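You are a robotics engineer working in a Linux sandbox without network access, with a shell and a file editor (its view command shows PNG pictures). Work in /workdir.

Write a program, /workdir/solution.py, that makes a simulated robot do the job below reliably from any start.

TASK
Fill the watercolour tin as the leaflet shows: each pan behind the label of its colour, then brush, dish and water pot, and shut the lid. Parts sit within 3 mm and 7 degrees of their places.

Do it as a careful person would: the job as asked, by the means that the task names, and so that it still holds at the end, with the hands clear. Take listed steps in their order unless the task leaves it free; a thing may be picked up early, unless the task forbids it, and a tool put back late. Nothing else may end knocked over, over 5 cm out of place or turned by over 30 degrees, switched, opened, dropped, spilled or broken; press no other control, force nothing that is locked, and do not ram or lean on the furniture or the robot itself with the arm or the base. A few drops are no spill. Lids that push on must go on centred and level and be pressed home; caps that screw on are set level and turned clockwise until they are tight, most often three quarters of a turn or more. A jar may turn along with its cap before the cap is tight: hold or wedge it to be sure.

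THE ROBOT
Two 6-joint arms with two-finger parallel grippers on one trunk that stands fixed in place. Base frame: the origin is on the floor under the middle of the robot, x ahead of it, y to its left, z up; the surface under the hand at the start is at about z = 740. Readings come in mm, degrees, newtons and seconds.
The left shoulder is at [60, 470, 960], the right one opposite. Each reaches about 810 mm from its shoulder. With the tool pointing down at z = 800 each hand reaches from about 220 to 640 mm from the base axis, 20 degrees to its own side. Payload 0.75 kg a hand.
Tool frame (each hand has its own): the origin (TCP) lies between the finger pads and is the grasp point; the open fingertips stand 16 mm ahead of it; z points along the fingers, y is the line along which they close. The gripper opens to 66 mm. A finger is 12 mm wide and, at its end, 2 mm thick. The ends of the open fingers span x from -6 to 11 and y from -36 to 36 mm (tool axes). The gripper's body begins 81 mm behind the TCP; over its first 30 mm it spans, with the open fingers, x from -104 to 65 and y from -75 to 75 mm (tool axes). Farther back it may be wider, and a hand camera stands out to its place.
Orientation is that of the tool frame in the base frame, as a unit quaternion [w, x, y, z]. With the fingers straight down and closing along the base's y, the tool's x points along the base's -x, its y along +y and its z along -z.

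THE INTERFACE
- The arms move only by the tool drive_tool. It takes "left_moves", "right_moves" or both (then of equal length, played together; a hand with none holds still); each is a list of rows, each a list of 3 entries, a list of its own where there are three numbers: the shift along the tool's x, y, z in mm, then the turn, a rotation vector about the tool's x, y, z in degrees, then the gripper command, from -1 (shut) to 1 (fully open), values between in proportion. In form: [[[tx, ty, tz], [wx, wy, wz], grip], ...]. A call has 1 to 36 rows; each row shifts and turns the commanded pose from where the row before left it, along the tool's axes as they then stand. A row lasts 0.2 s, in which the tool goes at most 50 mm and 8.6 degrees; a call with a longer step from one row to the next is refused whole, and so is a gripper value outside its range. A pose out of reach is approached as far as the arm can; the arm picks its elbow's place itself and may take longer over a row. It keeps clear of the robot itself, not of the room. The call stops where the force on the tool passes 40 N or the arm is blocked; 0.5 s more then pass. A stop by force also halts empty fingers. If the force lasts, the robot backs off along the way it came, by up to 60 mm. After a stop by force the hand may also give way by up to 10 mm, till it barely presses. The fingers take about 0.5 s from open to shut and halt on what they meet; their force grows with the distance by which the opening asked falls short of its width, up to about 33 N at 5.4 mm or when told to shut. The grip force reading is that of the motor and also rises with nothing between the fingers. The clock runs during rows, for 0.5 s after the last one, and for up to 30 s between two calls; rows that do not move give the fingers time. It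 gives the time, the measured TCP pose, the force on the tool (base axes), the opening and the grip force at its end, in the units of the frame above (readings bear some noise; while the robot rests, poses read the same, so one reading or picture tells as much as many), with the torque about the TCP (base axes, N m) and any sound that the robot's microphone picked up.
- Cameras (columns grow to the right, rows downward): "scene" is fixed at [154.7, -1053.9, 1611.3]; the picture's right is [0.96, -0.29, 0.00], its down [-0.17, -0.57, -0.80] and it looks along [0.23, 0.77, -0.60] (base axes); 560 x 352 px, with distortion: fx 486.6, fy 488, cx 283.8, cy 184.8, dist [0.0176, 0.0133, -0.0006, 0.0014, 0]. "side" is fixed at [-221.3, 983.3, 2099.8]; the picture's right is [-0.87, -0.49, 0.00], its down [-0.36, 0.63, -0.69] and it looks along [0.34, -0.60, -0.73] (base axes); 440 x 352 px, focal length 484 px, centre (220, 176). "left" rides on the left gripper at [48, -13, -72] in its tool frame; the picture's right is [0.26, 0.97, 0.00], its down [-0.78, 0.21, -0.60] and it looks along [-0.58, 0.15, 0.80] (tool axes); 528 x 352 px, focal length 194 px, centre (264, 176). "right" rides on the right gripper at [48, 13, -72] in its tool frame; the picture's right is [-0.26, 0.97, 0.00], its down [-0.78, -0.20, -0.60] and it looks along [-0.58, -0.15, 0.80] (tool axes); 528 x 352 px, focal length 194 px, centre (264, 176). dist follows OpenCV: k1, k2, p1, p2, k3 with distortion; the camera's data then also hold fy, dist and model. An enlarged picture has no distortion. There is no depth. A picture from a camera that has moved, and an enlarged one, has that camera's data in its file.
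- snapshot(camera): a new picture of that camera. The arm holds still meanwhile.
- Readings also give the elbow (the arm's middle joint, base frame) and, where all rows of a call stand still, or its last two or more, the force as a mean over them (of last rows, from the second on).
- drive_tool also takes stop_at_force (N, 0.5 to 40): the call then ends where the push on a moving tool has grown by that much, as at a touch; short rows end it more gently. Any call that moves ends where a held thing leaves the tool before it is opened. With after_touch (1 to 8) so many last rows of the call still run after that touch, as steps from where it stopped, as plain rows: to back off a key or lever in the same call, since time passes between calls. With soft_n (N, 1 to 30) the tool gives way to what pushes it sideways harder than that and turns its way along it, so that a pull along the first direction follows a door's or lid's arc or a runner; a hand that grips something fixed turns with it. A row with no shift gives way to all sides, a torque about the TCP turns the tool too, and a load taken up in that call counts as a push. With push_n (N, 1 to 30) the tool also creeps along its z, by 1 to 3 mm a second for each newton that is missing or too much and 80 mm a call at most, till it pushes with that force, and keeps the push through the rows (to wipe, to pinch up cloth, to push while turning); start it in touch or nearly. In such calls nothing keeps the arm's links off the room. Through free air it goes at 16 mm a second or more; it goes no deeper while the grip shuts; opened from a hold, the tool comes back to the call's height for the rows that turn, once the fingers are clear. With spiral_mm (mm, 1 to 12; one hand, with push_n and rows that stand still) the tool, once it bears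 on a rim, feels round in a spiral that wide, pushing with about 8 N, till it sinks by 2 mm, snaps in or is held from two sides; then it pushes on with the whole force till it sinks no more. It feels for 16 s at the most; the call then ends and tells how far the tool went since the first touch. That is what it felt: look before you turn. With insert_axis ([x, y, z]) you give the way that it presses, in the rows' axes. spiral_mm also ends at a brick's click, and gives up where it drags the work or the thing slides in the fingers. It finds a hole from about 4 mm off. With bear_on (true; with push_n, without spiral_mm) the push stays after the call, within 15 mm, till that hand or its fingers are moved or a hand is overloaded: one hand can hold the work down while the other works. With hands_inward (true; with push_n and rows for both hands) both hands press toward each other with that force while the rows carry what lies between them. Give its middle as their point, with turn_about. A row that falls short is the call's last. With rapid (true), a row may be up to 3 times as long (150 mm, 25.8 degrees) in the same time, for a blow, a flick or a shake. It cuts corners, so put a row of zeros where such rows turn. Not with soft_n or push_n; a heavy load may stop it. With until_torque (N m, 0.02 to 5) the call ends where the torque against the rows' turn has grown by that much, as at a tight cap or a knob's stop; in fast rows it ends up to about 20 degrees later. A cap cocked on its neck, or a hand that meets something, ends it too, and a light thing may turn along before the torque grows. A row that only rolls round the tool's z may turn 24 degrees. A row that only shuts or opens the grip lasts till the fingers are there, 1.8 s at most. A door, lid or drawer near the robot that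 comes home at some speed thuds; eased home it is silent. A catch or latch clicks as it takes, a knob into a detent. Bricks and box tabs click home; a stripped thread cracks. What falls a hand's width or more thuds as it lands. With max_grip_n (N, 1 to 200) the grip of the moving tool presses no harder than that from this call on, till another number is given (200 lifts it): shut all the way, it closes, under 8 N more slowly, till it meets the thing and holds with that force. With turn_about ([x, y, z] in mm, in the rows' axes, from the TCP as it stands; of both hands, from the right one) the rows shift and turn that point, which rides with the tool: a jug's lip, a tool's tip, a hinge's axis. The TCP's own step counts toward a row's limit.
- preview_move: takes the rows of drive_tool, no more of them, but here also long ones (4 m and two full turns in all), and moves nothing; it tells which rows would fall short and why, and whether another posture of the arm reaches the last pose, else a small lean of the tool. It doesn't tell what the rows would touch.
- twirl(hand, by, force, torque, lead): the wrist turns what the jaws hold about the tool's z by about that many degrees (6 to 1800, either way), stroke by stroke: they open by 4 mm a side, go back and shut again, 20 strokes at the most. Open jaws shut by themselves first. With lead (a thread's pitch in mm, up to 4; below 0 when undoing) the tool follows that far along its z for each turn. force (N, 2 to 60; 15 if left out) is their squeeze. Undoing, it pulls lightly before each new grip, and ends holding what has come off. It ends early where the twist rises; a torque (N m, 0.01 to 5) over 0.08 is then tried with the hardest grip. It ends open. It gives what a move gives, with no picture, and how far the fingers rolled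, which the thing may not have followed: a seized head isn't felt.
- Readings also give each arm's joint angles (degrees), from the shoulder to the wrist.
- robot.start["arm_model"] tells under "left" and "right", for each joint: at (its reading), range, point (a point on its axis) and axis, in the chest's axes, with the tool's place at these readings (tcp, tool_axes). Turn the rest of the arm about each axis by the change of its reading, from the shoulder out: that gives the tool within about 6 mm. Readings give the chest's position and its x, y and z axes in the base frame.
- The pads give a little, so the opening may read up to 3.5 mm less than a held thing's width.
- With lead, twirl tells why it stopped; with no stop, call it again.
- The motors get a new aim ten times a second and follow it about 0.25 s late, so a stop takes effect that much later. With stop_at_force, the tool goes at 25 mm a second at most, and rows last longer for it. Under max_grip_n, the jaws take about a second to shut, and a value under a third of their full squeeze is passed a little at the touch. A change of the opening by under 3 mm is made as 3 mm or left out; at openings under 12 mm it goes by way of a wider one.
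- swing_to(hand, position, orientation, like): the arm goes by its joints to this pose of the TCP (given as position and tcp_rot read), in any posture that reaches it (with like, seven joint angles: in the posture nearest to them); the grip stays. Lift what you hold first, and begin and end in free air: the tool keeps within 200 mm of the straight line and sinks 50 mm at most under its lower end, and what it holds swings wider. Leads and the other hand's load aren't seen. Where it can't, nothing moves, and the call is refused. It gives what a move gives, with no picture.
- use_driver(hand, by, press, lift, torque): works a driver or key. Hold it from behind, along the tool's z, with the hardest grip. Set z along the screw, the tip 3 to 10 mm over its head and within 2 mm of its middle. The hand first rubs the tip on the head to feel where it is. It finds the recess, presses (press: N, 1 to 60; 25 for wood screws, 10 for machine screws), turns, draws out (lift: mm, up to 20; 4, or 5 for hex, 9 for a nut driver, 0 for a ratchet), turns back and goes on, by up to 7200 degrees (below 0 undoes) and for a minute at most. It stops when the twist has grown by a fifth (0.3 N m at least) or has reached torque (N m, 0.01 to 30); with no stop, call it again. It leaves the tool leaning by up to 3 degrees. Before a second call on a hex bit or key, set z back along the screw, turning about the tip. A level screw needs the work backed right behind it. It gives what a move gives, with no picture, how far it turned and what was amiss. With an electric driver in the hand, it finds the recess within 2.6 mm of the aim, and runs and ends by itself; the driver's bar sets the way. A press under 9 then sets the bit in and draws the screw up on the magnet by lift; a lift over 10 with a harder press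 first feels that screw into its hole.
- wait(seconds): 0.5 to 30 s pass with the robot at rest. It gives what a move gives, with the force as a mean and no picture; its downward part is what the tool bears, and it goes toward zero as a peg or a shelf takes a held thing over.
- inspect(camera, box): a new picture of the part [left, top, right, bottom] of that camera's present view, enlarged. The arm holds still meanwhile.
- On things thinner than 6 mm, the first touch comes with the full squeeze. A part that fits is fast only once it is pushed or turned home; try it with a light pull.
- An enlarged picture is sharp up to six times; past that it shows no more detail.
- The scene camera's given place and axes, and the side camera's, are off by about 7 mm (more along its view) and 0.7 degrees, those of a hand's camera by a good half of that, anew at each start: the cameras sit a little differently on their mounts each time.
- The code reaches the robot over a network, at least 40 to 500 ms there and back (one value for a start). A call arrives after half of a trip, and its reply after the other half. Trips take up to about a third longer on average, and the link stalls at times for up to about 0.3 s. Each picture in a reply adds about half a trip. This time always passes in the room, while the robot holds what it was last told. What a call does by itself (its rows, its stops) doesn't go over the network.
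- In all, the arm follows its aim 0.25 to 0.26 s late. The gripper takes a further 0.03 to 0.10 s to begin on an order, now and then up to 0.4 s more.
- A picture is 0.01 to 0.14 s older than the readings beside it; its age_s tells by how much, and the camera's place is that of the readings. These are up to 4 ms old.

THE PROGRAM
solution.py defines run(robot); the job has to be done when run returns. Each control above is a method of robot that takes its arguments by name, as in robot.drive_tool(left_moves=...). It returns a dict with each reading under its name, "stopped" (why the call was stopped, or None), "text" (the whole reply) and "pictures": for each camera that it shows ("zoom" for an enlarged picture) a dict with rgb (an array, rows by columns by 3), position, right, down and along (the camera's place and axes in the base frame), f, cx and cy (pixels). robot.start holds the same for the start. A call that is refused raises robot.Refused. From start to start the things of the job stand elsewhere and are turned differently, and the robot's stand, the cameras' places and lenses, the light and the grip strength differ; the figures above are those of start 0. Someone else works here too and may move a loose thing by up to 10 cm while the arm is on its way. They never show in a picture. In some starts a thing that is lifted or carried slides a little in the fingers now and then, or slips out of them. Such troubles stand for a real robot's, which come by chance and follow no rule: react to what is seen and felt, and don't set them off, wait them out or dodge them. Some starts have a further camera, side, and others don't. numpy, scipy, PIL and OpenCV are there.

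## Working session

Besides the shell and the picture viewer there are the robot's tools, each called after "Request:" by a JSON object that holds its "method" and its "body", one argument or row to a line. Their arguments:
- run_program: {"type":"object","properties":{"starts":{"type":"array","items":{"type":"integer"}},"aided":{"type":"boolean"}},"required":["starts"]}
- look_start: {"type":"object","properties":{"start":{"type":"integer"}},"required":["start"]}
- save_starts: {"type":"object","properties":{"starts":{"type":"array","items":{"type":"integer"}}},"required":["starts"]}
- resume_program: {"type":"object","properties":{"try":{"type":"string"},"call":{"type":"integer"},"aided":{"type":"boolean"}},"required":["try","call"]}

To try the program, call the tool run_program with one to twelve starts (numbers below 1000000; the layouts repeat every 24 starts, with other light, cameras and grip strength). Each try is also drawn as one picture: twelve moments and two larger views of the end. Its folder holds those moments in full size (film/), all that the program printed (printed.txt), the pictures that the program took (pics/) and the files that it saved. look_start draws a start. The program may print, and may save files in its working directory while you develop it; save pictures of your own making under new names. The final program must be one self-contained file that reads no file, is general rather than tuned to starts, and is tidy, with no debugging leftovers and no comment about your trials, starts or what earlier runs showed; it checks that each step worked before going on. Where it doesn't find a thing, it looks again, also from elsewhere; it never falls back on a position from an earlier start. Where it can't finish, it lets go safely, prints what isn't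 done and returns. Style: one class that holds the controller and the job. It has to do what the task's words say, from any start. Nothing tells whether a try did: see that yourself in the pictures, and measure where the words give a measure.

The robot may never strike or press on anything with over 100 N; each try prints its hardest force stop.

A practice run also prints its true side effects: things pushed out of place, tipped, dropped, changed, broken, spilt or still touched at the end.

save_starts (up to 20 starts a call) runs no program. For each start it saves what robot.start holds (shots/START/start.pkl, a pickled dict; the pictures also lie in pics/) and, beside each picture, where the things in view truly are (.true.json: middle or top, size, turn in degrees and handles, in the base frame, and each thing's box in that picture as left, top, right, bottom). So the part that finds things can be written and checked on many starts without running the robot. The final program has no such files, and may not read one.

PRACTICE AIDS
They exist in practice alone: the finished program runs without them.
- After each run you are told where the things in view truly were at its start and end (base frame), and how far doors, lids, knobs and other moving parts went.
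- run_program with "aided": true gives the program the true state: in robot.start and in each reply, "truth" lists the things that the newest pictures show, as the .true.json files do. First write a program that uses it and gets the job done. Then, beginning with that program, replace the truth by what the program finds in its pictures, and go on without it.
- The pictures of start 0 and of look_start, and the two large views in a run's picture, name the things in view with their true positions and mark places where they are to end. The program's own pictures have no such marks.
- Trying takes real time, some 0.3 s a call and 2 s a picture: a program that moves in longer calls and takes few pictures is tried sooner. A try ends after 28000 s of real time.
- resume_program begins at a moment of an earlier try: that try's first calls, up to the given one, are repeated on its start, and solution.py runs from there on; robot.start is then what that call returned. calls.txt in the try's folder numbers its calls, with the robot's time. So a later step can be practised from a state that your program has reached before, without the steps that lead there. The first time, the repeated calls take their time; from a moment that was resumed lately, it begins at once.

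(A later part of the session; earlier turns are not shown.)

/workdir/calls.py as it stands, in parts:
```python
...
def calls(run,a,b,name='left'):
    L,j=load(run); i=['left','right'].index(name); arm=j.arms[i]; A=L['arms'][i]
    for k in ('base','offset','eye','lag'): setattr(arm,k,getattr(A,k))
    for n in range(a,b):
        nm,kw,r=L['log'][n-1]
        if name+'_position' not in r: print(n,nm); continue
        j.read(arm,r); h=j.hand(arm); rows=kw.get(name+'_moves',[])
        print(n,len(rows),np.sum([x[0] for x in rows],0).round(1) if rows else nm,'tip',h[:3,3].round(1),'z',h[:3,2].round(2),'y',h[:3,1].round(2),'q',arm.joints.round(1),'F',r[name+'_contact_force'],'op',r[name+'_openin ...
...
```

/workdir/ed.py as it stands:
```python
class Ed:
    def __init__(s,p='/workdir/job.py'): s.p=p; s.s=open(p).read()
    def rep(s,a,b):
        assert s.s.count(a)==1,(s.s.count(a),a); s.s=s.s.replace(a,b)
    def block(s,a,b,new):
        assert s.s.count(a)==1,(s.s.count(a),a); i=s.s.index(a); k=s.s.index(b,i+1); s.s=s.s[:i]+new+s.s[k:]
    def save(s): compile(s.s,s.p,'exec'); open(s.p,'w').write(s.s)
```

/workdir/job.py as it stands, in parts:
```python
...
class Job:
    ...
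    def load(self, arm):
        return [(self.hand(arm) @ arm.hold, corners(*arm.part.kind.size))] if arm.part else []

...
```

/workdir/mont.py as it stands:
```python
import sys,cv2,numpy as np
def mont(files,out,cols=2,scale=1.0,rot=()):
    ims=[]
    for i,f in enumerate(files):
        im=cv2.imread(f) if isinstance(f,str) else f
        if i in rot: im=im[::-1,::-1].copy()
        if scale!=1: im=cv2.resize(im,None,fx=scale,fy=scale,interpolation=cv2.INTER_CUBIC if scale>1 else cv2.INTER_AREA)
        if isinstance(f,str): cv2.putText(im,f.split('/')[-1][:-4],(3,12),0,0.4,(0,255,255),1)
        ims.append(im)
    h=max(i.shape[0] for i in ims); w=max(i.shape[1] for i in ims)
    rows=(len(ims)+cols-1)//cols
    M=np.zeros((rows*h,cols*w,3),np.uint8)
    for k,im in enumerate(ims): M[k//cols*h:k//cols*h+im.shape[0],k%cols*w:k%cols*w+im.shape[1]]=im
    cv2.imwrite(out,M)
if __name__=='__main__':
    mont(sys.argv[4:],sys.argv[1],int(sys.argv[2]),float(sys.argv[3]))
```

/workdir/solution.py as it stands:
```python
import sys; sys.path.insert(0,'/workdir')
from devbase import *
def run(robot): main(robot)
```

Request:
{"method": "run_program", "body": {
  "starts": [407,405],
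  "aided": true
}}

```text
start 407: the program ran to its end; ended at 831 s after 563 calls; force stops 0; side effects: none; picture: runs/065_start407/film.png
truly, at the start (base frame, mm): watercolour tin middle [378.0, -113.0, 747.0], turned -86.0 degrees; teal refill pan middle [333.0, 186.0, 756.0], turned -62.0 degrees; red refill pan middle [355.0, 122.0, 756.0], turned -78.0 degrees; white refill pan middle [403.0, 204.0, 756.0], turned -73.0 degrees; yellow refill pan middle [416.0, 135.0, 756.0], turned -78.0 degrees; brown refill pan middle [459.0, 230.0, 756.0], turned -78.0 degrees; pink refill pan middle [477.0, 148.0, 756.0], turned -78.0 degrees; blue refill pan middle [520.0, 243.0, 756.0], turned -78.0 degrees; orange refill pan middle [528.0, 140.0, 756.0], turned -104.0 degrees; green refill pan middle [289.0, -322.0, 756.0], turned -98.0 degrees; purple refill pan middle [278.0, -405.0, 756.0], turned -98.0 degrees; travel brush middle [469.0, -383.0, 760.0], turned -7.0 degrees; small blue dish middle [376.0, -334.0, 756.0], turned -98.0 degrees; little water pot middle [365.0, -417.0, 758.0], turned -98.0 degrees; pan board middle [438.0, 182.0, 744.0], turned -78.0 degrees; watercolour tin lid middle [523.0, -102.0, 802.0], turned to 135.0 degrees (shut 0.0, open 135.0)
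truly, at the end (base frame, mm): watercolour tin middle [382.0, -115.0, 747.0], turned -85.0 degrees; teal refill pan middle [377.0, -65.0, 751.0], turned -85.0 degrees; red refill pan middle [335.0, -119.0, 751.0], turned -85.0 degrees; white refill pan middle [389.0, -217.0, 751.0], turned -85.0 degrees; yellow refill pan middle [327.0, -18.0, 751.0], turned -85.0 degrees; brown refill pan middle [385.0, -166.0, 751.0], turned -85.0 degrees; pink refill pan middle [340.0, -169.0, 751.0], turned -85.0 degrees; blue refill pan middle [372.0, -15.0, 751.0], turned -85.0 degrees; orange refill pan middle [331.0, -68.0, 751.0], turned -85.0 degrees; green refill pan middle [381.0, -116.0, 751.0], turned -85.0 degrees; purple refill pan middle [344.0, -220.0, 751.0], turned -85.0 degrees; travel brush middle [429.0, -52.0, 753.0], turned 5.0 degrees; small blue dish middle [437.0, -152.0, 751.0], turned 95.0 degrees; little water pot middle [442.0, -209.0, 753.0], turned -93.0 degrees; folded yellow t-shirt middle [381.0, 461.0, 792.0], turned -90.0 degrees; folded yellow t-shirt middle [387.0, 455.0, 771.0], turned -89.0 degrees
truly, parts that move: watercolour tin lid turns from 0 (shut) to 135 (open) degrees: 135 at the start, -0 to 135 on the way, -0 at the end
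Done.
real 400s cpu 90s

start 405: the program ran to its end; ended at 935 s after 577 calls; force stops 0; side effects: none; picture: runs/065_start405/film.png
truly, at the start (base frame, mm): watercolour tin middle [535.0, -1.0, 747.0], turned -86.0 degrees; teal refill pan middle [373.0, 278.0, 756.0], turned 24.0 degrees; red refill pan middle [399.0, 206.0, 756.0], turned -81.0 degrees; white refill pan middle [447.0, 298.0, 756.0], turned -81.0 degrees; yellow refill pan middle [460.0, 216.0, 756.0], turned -81.0 degrees; brown refill pan middle [508.0, 308.0, 756.0], turned -81.0 degrees; pink refill pan middle [521.0, 225.0, 756.0], turned -81.0 degrees; blue refill pan middle [569.0, 318.0, 756.0], turned -81.0 degrees; orange refill pan middle [582.0, 235.0, 756.0], turned -81.0 degrees; green refill pan middle [388.0, -216.0, 756.0], turned -97.0 degrees; purple refill pan middle [365.0, -315.0, 756.0], turned 28.0 degrees; travel brush middle [568.0, -276.0, 760.0], turned -6.0 degrees; small blue dish middle [476.0, -227.0, 756.0], turned -97.0 degrees; little water pot middle [474.0, -317.0, 758.0], turned -57.0 degrees; brush board middle [475.0, -269.0, 749.0], turned -97.0 degrees; pan board middle [484.0, 262.0, 744.0], turned -81.0 degrees
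truly, at the end (base frame, mm): watercolour tin middle [502.0, 2.0, 747.0], turned -85.0 degrees; teal refill pan middle [497.0, 52.0, 751.0], turned -85.0 degrees; red refill pan middle [456.0, -2.0, 751.0], turned -85.0 degrees; white refill pan middle [510.0, -99.0, 751.0], turned -85.0 degrees; yellow refill pan middle [447.0, 99.0, 751.0], turned -85.0 degrees; brown refill pan middle [506.0, -48.0, 751.0], turned -85.0 degrees; pink refill pan middle [461.0, -52.0, 751.0], turned -85.0 degrees; blue refill pan middle [492.0, 103.0, 751.0], turned -85.0 degrees; orange refill pan middle [452.0, 48.0, 751.0], turned 95.0 degrees; green refill pan middle [501.0, 3.0, 751.0], turned -85.0 degrees; purple refill pan middle [466.0, -102.0, 751.0], turned 95.0 degrees; travel brush middle [549.0, 67.0, 753.0], turned 5.0 degrees; small blue dish middle [558.0, -34.0, 751.0], turned -85.0 degrees; little water pot middle [563.0, -91.0, 753.0], turned -82.0 degrees; folded yellow t-shirt middle [481.0, 561.0, 792.0], turned -90.0 degrees; folded yellow t-shirt middle [487.0, 555.0, 771.0], turned -89.0 degrees
truly, parts that move: watercolour tin lid turns from 0 (shut) to 135 (open) degrees: 135 at the start, -0 to 135 on the way, -0 at the end
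Done.
real 453s cpu 111s
```

```bash
cd /workdir; cp job.py solution.py; grep 'ease press_lid' runs/065_start407/trace.txt | cut -c1-150; grep -E 'SURVEY|DRAW|TROUBLE|INSTALL' runs/065_start405/trace.txt | cut -c1-160; ls runs/064_start405/film; python3 - <<'E'
import re,itertools
L=[l.split() for l in open('/workdir/runs/064_start405/calls.txt')]
print(len(L),L[:3])
E
```

```text
[553 v165 817s]   ease press_lid z775.5 [0.2 0.3 0.4] [-4.5, -5.2, 2.6] 
[554 v165 818s]   ease press_lid z772.5 [1.4 1.  1.8] [1.2, 1.6, 3.7] 
[555 v165 818s]   ease press_lid z769.5 [0.9 0.5 1.7] [1.3, 1.7, 3.5] 
[556 v165 819s]   ease press_lid z766.5 [1.  0.5 3.6] [-0.6, -0.2, 7.3] 
[557 v165 820s]   ease press_lid z763.5 [1.3 0.8 6.6] [-2.5, -3.4, 15.3] 
[558 v165 821s]   ease press_lid z760.5 [1.5 1.  9.4] [-6.6, -10.3, 19.8] 
[559 v165 822s]   ease press_lid z757.5 [ 2.6  2.8 12.3] [-4.5, -8.4, 25.0] 
[8 v2 10s] SURVEY right [550.1  11.8 757.9] -88.3 lid 135 TRUE [535.0, -1.0, 747.0] -86.0 None
[20 v8 33s] SURVEY left [549.7   6.2 751.6] -87.8 lid 135 TRUE [535.0, -1.0, 747.0] -86.0 135.0
[29 v12 54s] SURVEY right [527.3   6.5 751.5] -86.4 lid 135 TRUE [535.0, -1.0, 747.0] -86.0 135.0
[31 v13 57s] SURVEY right [538.5  -5.4 751.9] -86.0 lid 135 TRUE [535.0, -1.0, 747.0] -86.0 135.0
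[40 v17 88s] INSTALL blue
[40 v17 88s] DRAW 42 [538.5  -5.4 751.9] -86.0 [535.0, -1.0, 747.0]
[57 v19 123s] SURVEY left [500.5  -1.4 750.8] -85.0 lid 135 TRUE [498.0, 3.0, 747.0] -85.0 135.0
[87 v27 163s] INSTALL teal
[118 v35 205s] INSTALL green
[152 v46 272s] INSTALL brown
[173 v52 309s] INSTALL brown
[203 v60 354s] INSTALL white
[222 v66 390s] INSTALL white
[251 v74 432s] INSTALL yellow
[282 v82 474s] INSTALL orange
[313 v90 524s] INSTALL red
[352 v100 573s] INSTALL pink
[370 v106 602s] INSTALL pink
[398 v114 643s] INSTALL purple
[427 v122 681s] INSTALL brush
[446 v128 712s] INSTALL brush
[472 v136 755s] INSTALL dish
[500 v144 798s] INSTALL pot
[555 v172 878s] SURVEY left [507.3  -3.3 749.3] -84.8 lid 135 TRUE [502.0, 3.0, 747.0] -85.0 135.0
[562 v173 901s] SURVEY left [506.9  -3.  749.3] -84.9 lid 66 TRUE [502.0, 3.0, 747.0] -85.0 71.7
[576 v174 930s] SURVEY left [504.2  -2.  750.3] -84.8 lid 0.0 TRUE [502.0, 2.0, 747.0] -85.0 -0.0
00_0s.png
01_45s.png
02_90s.png
03_144s.png
04_206s.png
05_293s.png
06_362s.png
07_502s.png
08_690s.png
09_848s.png
10_992s.png
11_1143s.png
712 [['1', '0.8', 's', 'swing_to'], ['2', '1.7', 's', 'swing_to'], ['3', '5.0', 's', 'drive_tool']]
```

View /workdir/runs/064_start405/film.png

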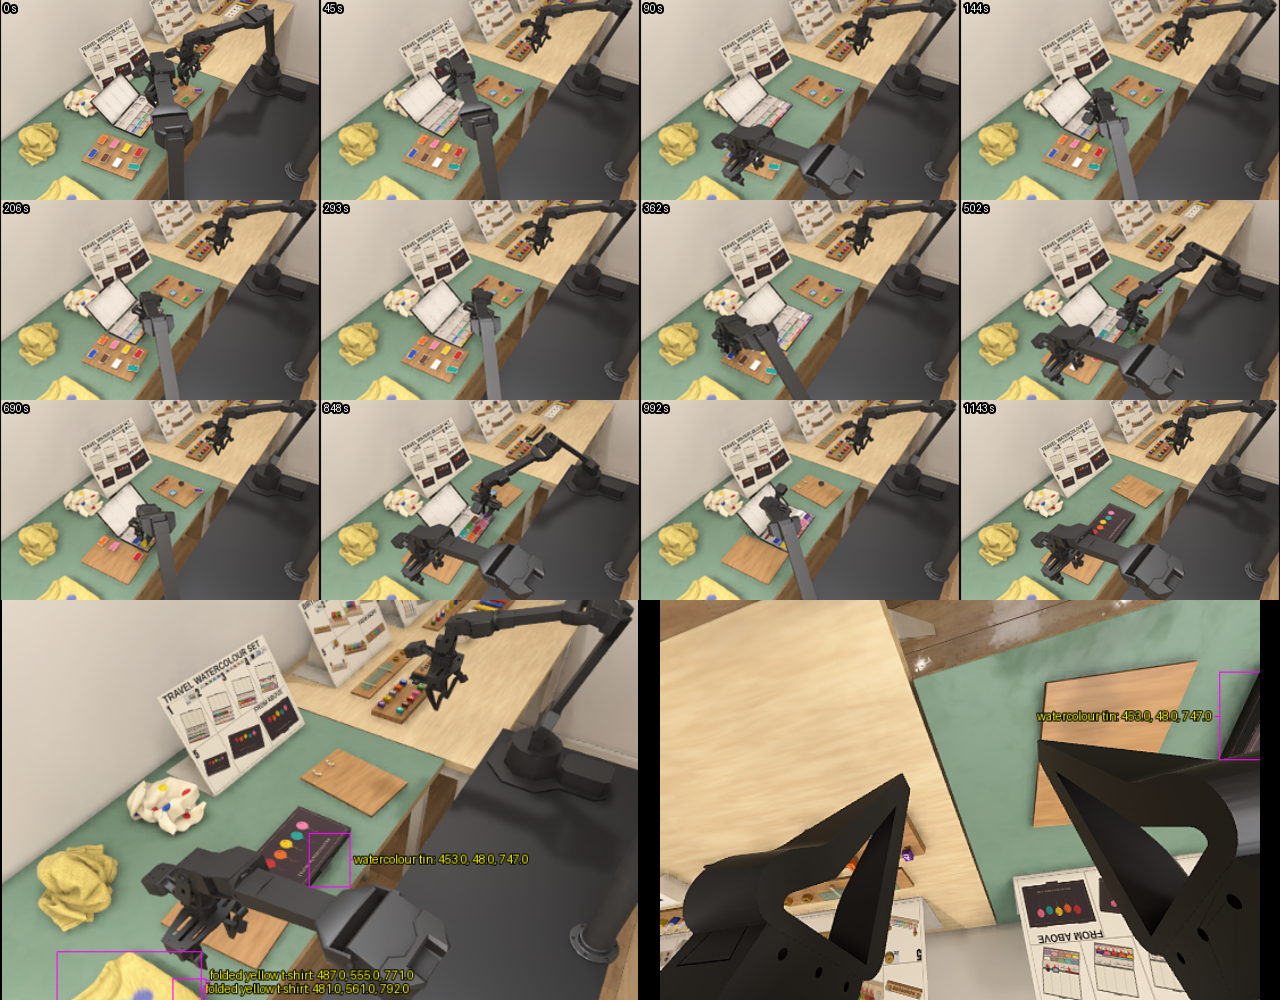

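```bash
cd /workdir; ls runs/064_start405/pics | grep -v png | head -3; cat runs/064_start405/pics/$(ls runs/064_start405/pics | grep json | sed -n 30p) | head -c 900; echo; grep -E 'snapshot|inspect' runs/064_start405/calls.txt | sed -n 17,75p | awk '{printf "%s:%s ", $1,$2}'; echo; ls runs/064_start405/pics | grep png | sed -n 17,80p | tr '\n' ' '
```

```text
000_left.json
000_right.json
000_scene.json
{"position": [455.1, 103.8, 893.5], "right": [0.9656, 0.2502, 0.0713], "down": [0.1657, -0.8027, 0.573], "along": [0.2006, -0.5414, -0.8165], "f": 194.0, "cx": 264.0, "cy": 176.0, "age_s": 0.051}
37:68.1 39:73.3 41:80.7 44:94.1 46:102.0 48:113.8 60:135.0 62:140.7 75:163.0 77:167.8 89:186.8 91:191.7 104:211.4 106:216.4 118:234.9 120:240.0 131:257.6 133:262.7 145:281.1 147:286.1 158:303.7 160:308.7 171:326.4 173:331.5 184:349.6 186:354.8 188:358.1 194:366.4 196:370.0 197:370.5 200:375.3 201:375.8 214:389.6 216:393.4 230:413.7 232:418.6 236:426.0 238:435.3 240:438.8 245:445.8 247:450.7 248:451.3 251:456.0 252:456.6 264:469.5 267:479.6 269:482.9 274:489.9 276:493.7 277:494.2 283:504.1 286:513.5 288:516.8 293:523.8 295:526.6 296:527.1 299:532.0 300:532.5 312:545.6 
034_left.png 037_left.png 039_left.png 043_right.png 046_right.png 049_zoom.png 052_zoom.png 056_zoom.png 059_zoom.png 062_left.png 077_left.png 079_left.png 095_left.png 097_left.png 111_left.png 113_left.png 128_left.png 130_left.png 144_left.png 146_left.png 158_left.png 161_left.png 174_left.png 176_left.png 188_left.png 191_left.png 203_left.png 205_left.png 217_left.png 219_zoom.png 221_zoom.png 228_zoom.png 230_zoom.png 231_left.png 234_zoom.png 235_left.png 249_zoom.png 251_left.png 266_left.png 268_zoom.png 273_zoom.png 275_zoom.png 277_zoom.png 282_zoom.png 285_zoom.png 286_left.png 289_zoom.png 290_left.png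 302_zoom.png 306_zoom.png 308_zoom.png 313_zoom.png 315_zoom.png 316_right.png 323_zoom.png 326_zoom.png 328_zoom.png 333_zoom.png 335_zoom.png 336_left.png 340_zoom.png 341_left.png 353_zoom.png 355_zoom.png 
```

```bash
cd /workdir; python3 - <<'E'
import cv2,json,numpy as np
from mont import mont
ims=[]
for n in (46,62,77,79,95,97,111,113,128,130,144,146,158,161,174,176,188,191,203,205,217):
    import glob
    f=glob.glob(f'runs/064_start405/pics/{n:03d}_*.png')[0]; im=cv2.imread(f); c=json.load(open(f[:-3]+'json'))
    cv2.putText(im,f'{n} {np.round(c["position"])}',(4,20),0,.7,(0,255,255),2); ims.append(im)
mont(ims[1:],'pics/m.png',4,.75)
E
```

```text
(no output)
```

View /workdir/pics/m.png

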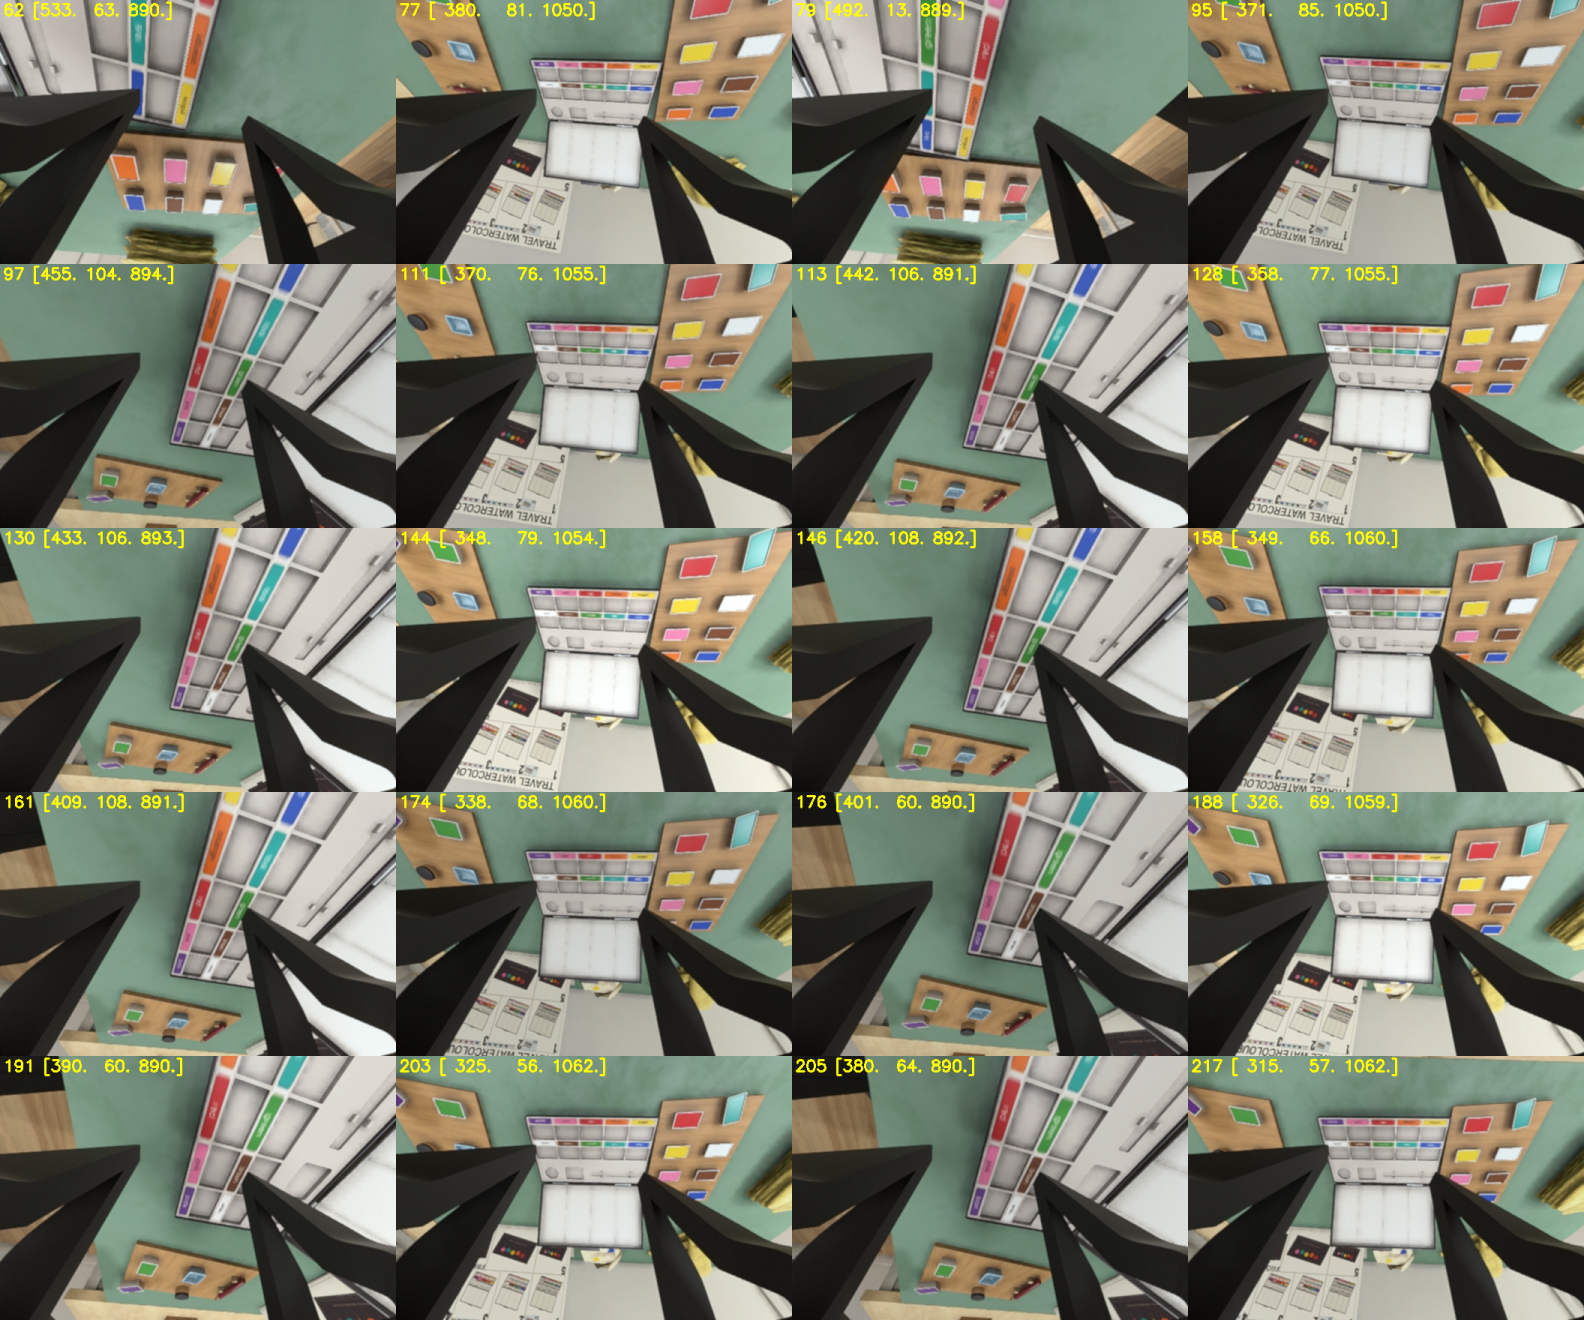

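```bash
cd /workdir; cat > e1.py <<'E'
from ed import Ed
e=Ed()
e.rep('''        arm.opening = reply[arm.name + '_opening']
''','''        arm.opening, arm.push = reply[arm.name + '_opening'], reply[arm.name + '_contact_force'][2]
''')
e.rep('''            if height + depth > 11:
''','''            if height + depth > (5 if arm.push > 14 else 11):
''')
e.save()
E
python3 e1.py; awk 'length>120' job.py; diff job.py dev/job_v19.py; cp job.py dev/job_v20.py; cp job.py solution.py
python3 - <<'E'
import pickle,job
s=pickle.load(open('/workdir/shots/3/start.pkl','rb'))
class R: start=s
j=job.Job(R); print([a.push for a in j.arms])
E
python3 - <<'E'
import cv2,json,numpy as np,glob
from mont import mont
ims=[]
for f in sorted(glob.glob('runs/064_start405/pics/*.png'))[:24]:
    if 'zoom' in f or 'scene' in f or 'side' in f or '000_' in f: continue
    im=cv2.imread(f); c=json.load(open(f[:-3]+'json'))
    cv2.putText(im,f'{f[-13:-4]} {np.round(c["position"])}',(4,20),0,.7,(0,255,255),2); ims.append(im)
mont(ims[:16],'pics/m.png',4,.6)
E
```

```text
352c352
<         arm.opening, arm.push = reply[arm.name + '_opening'], reply[arm.name + '_contact_force'][2]
---
>         arm.opening = reply[arm.name + '_opening']
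1368c1368
<             if height + depth > (5 if arm.push > 14 else 11):
---
>             if height + depth > 11:
[-0.3, 0.3]
```

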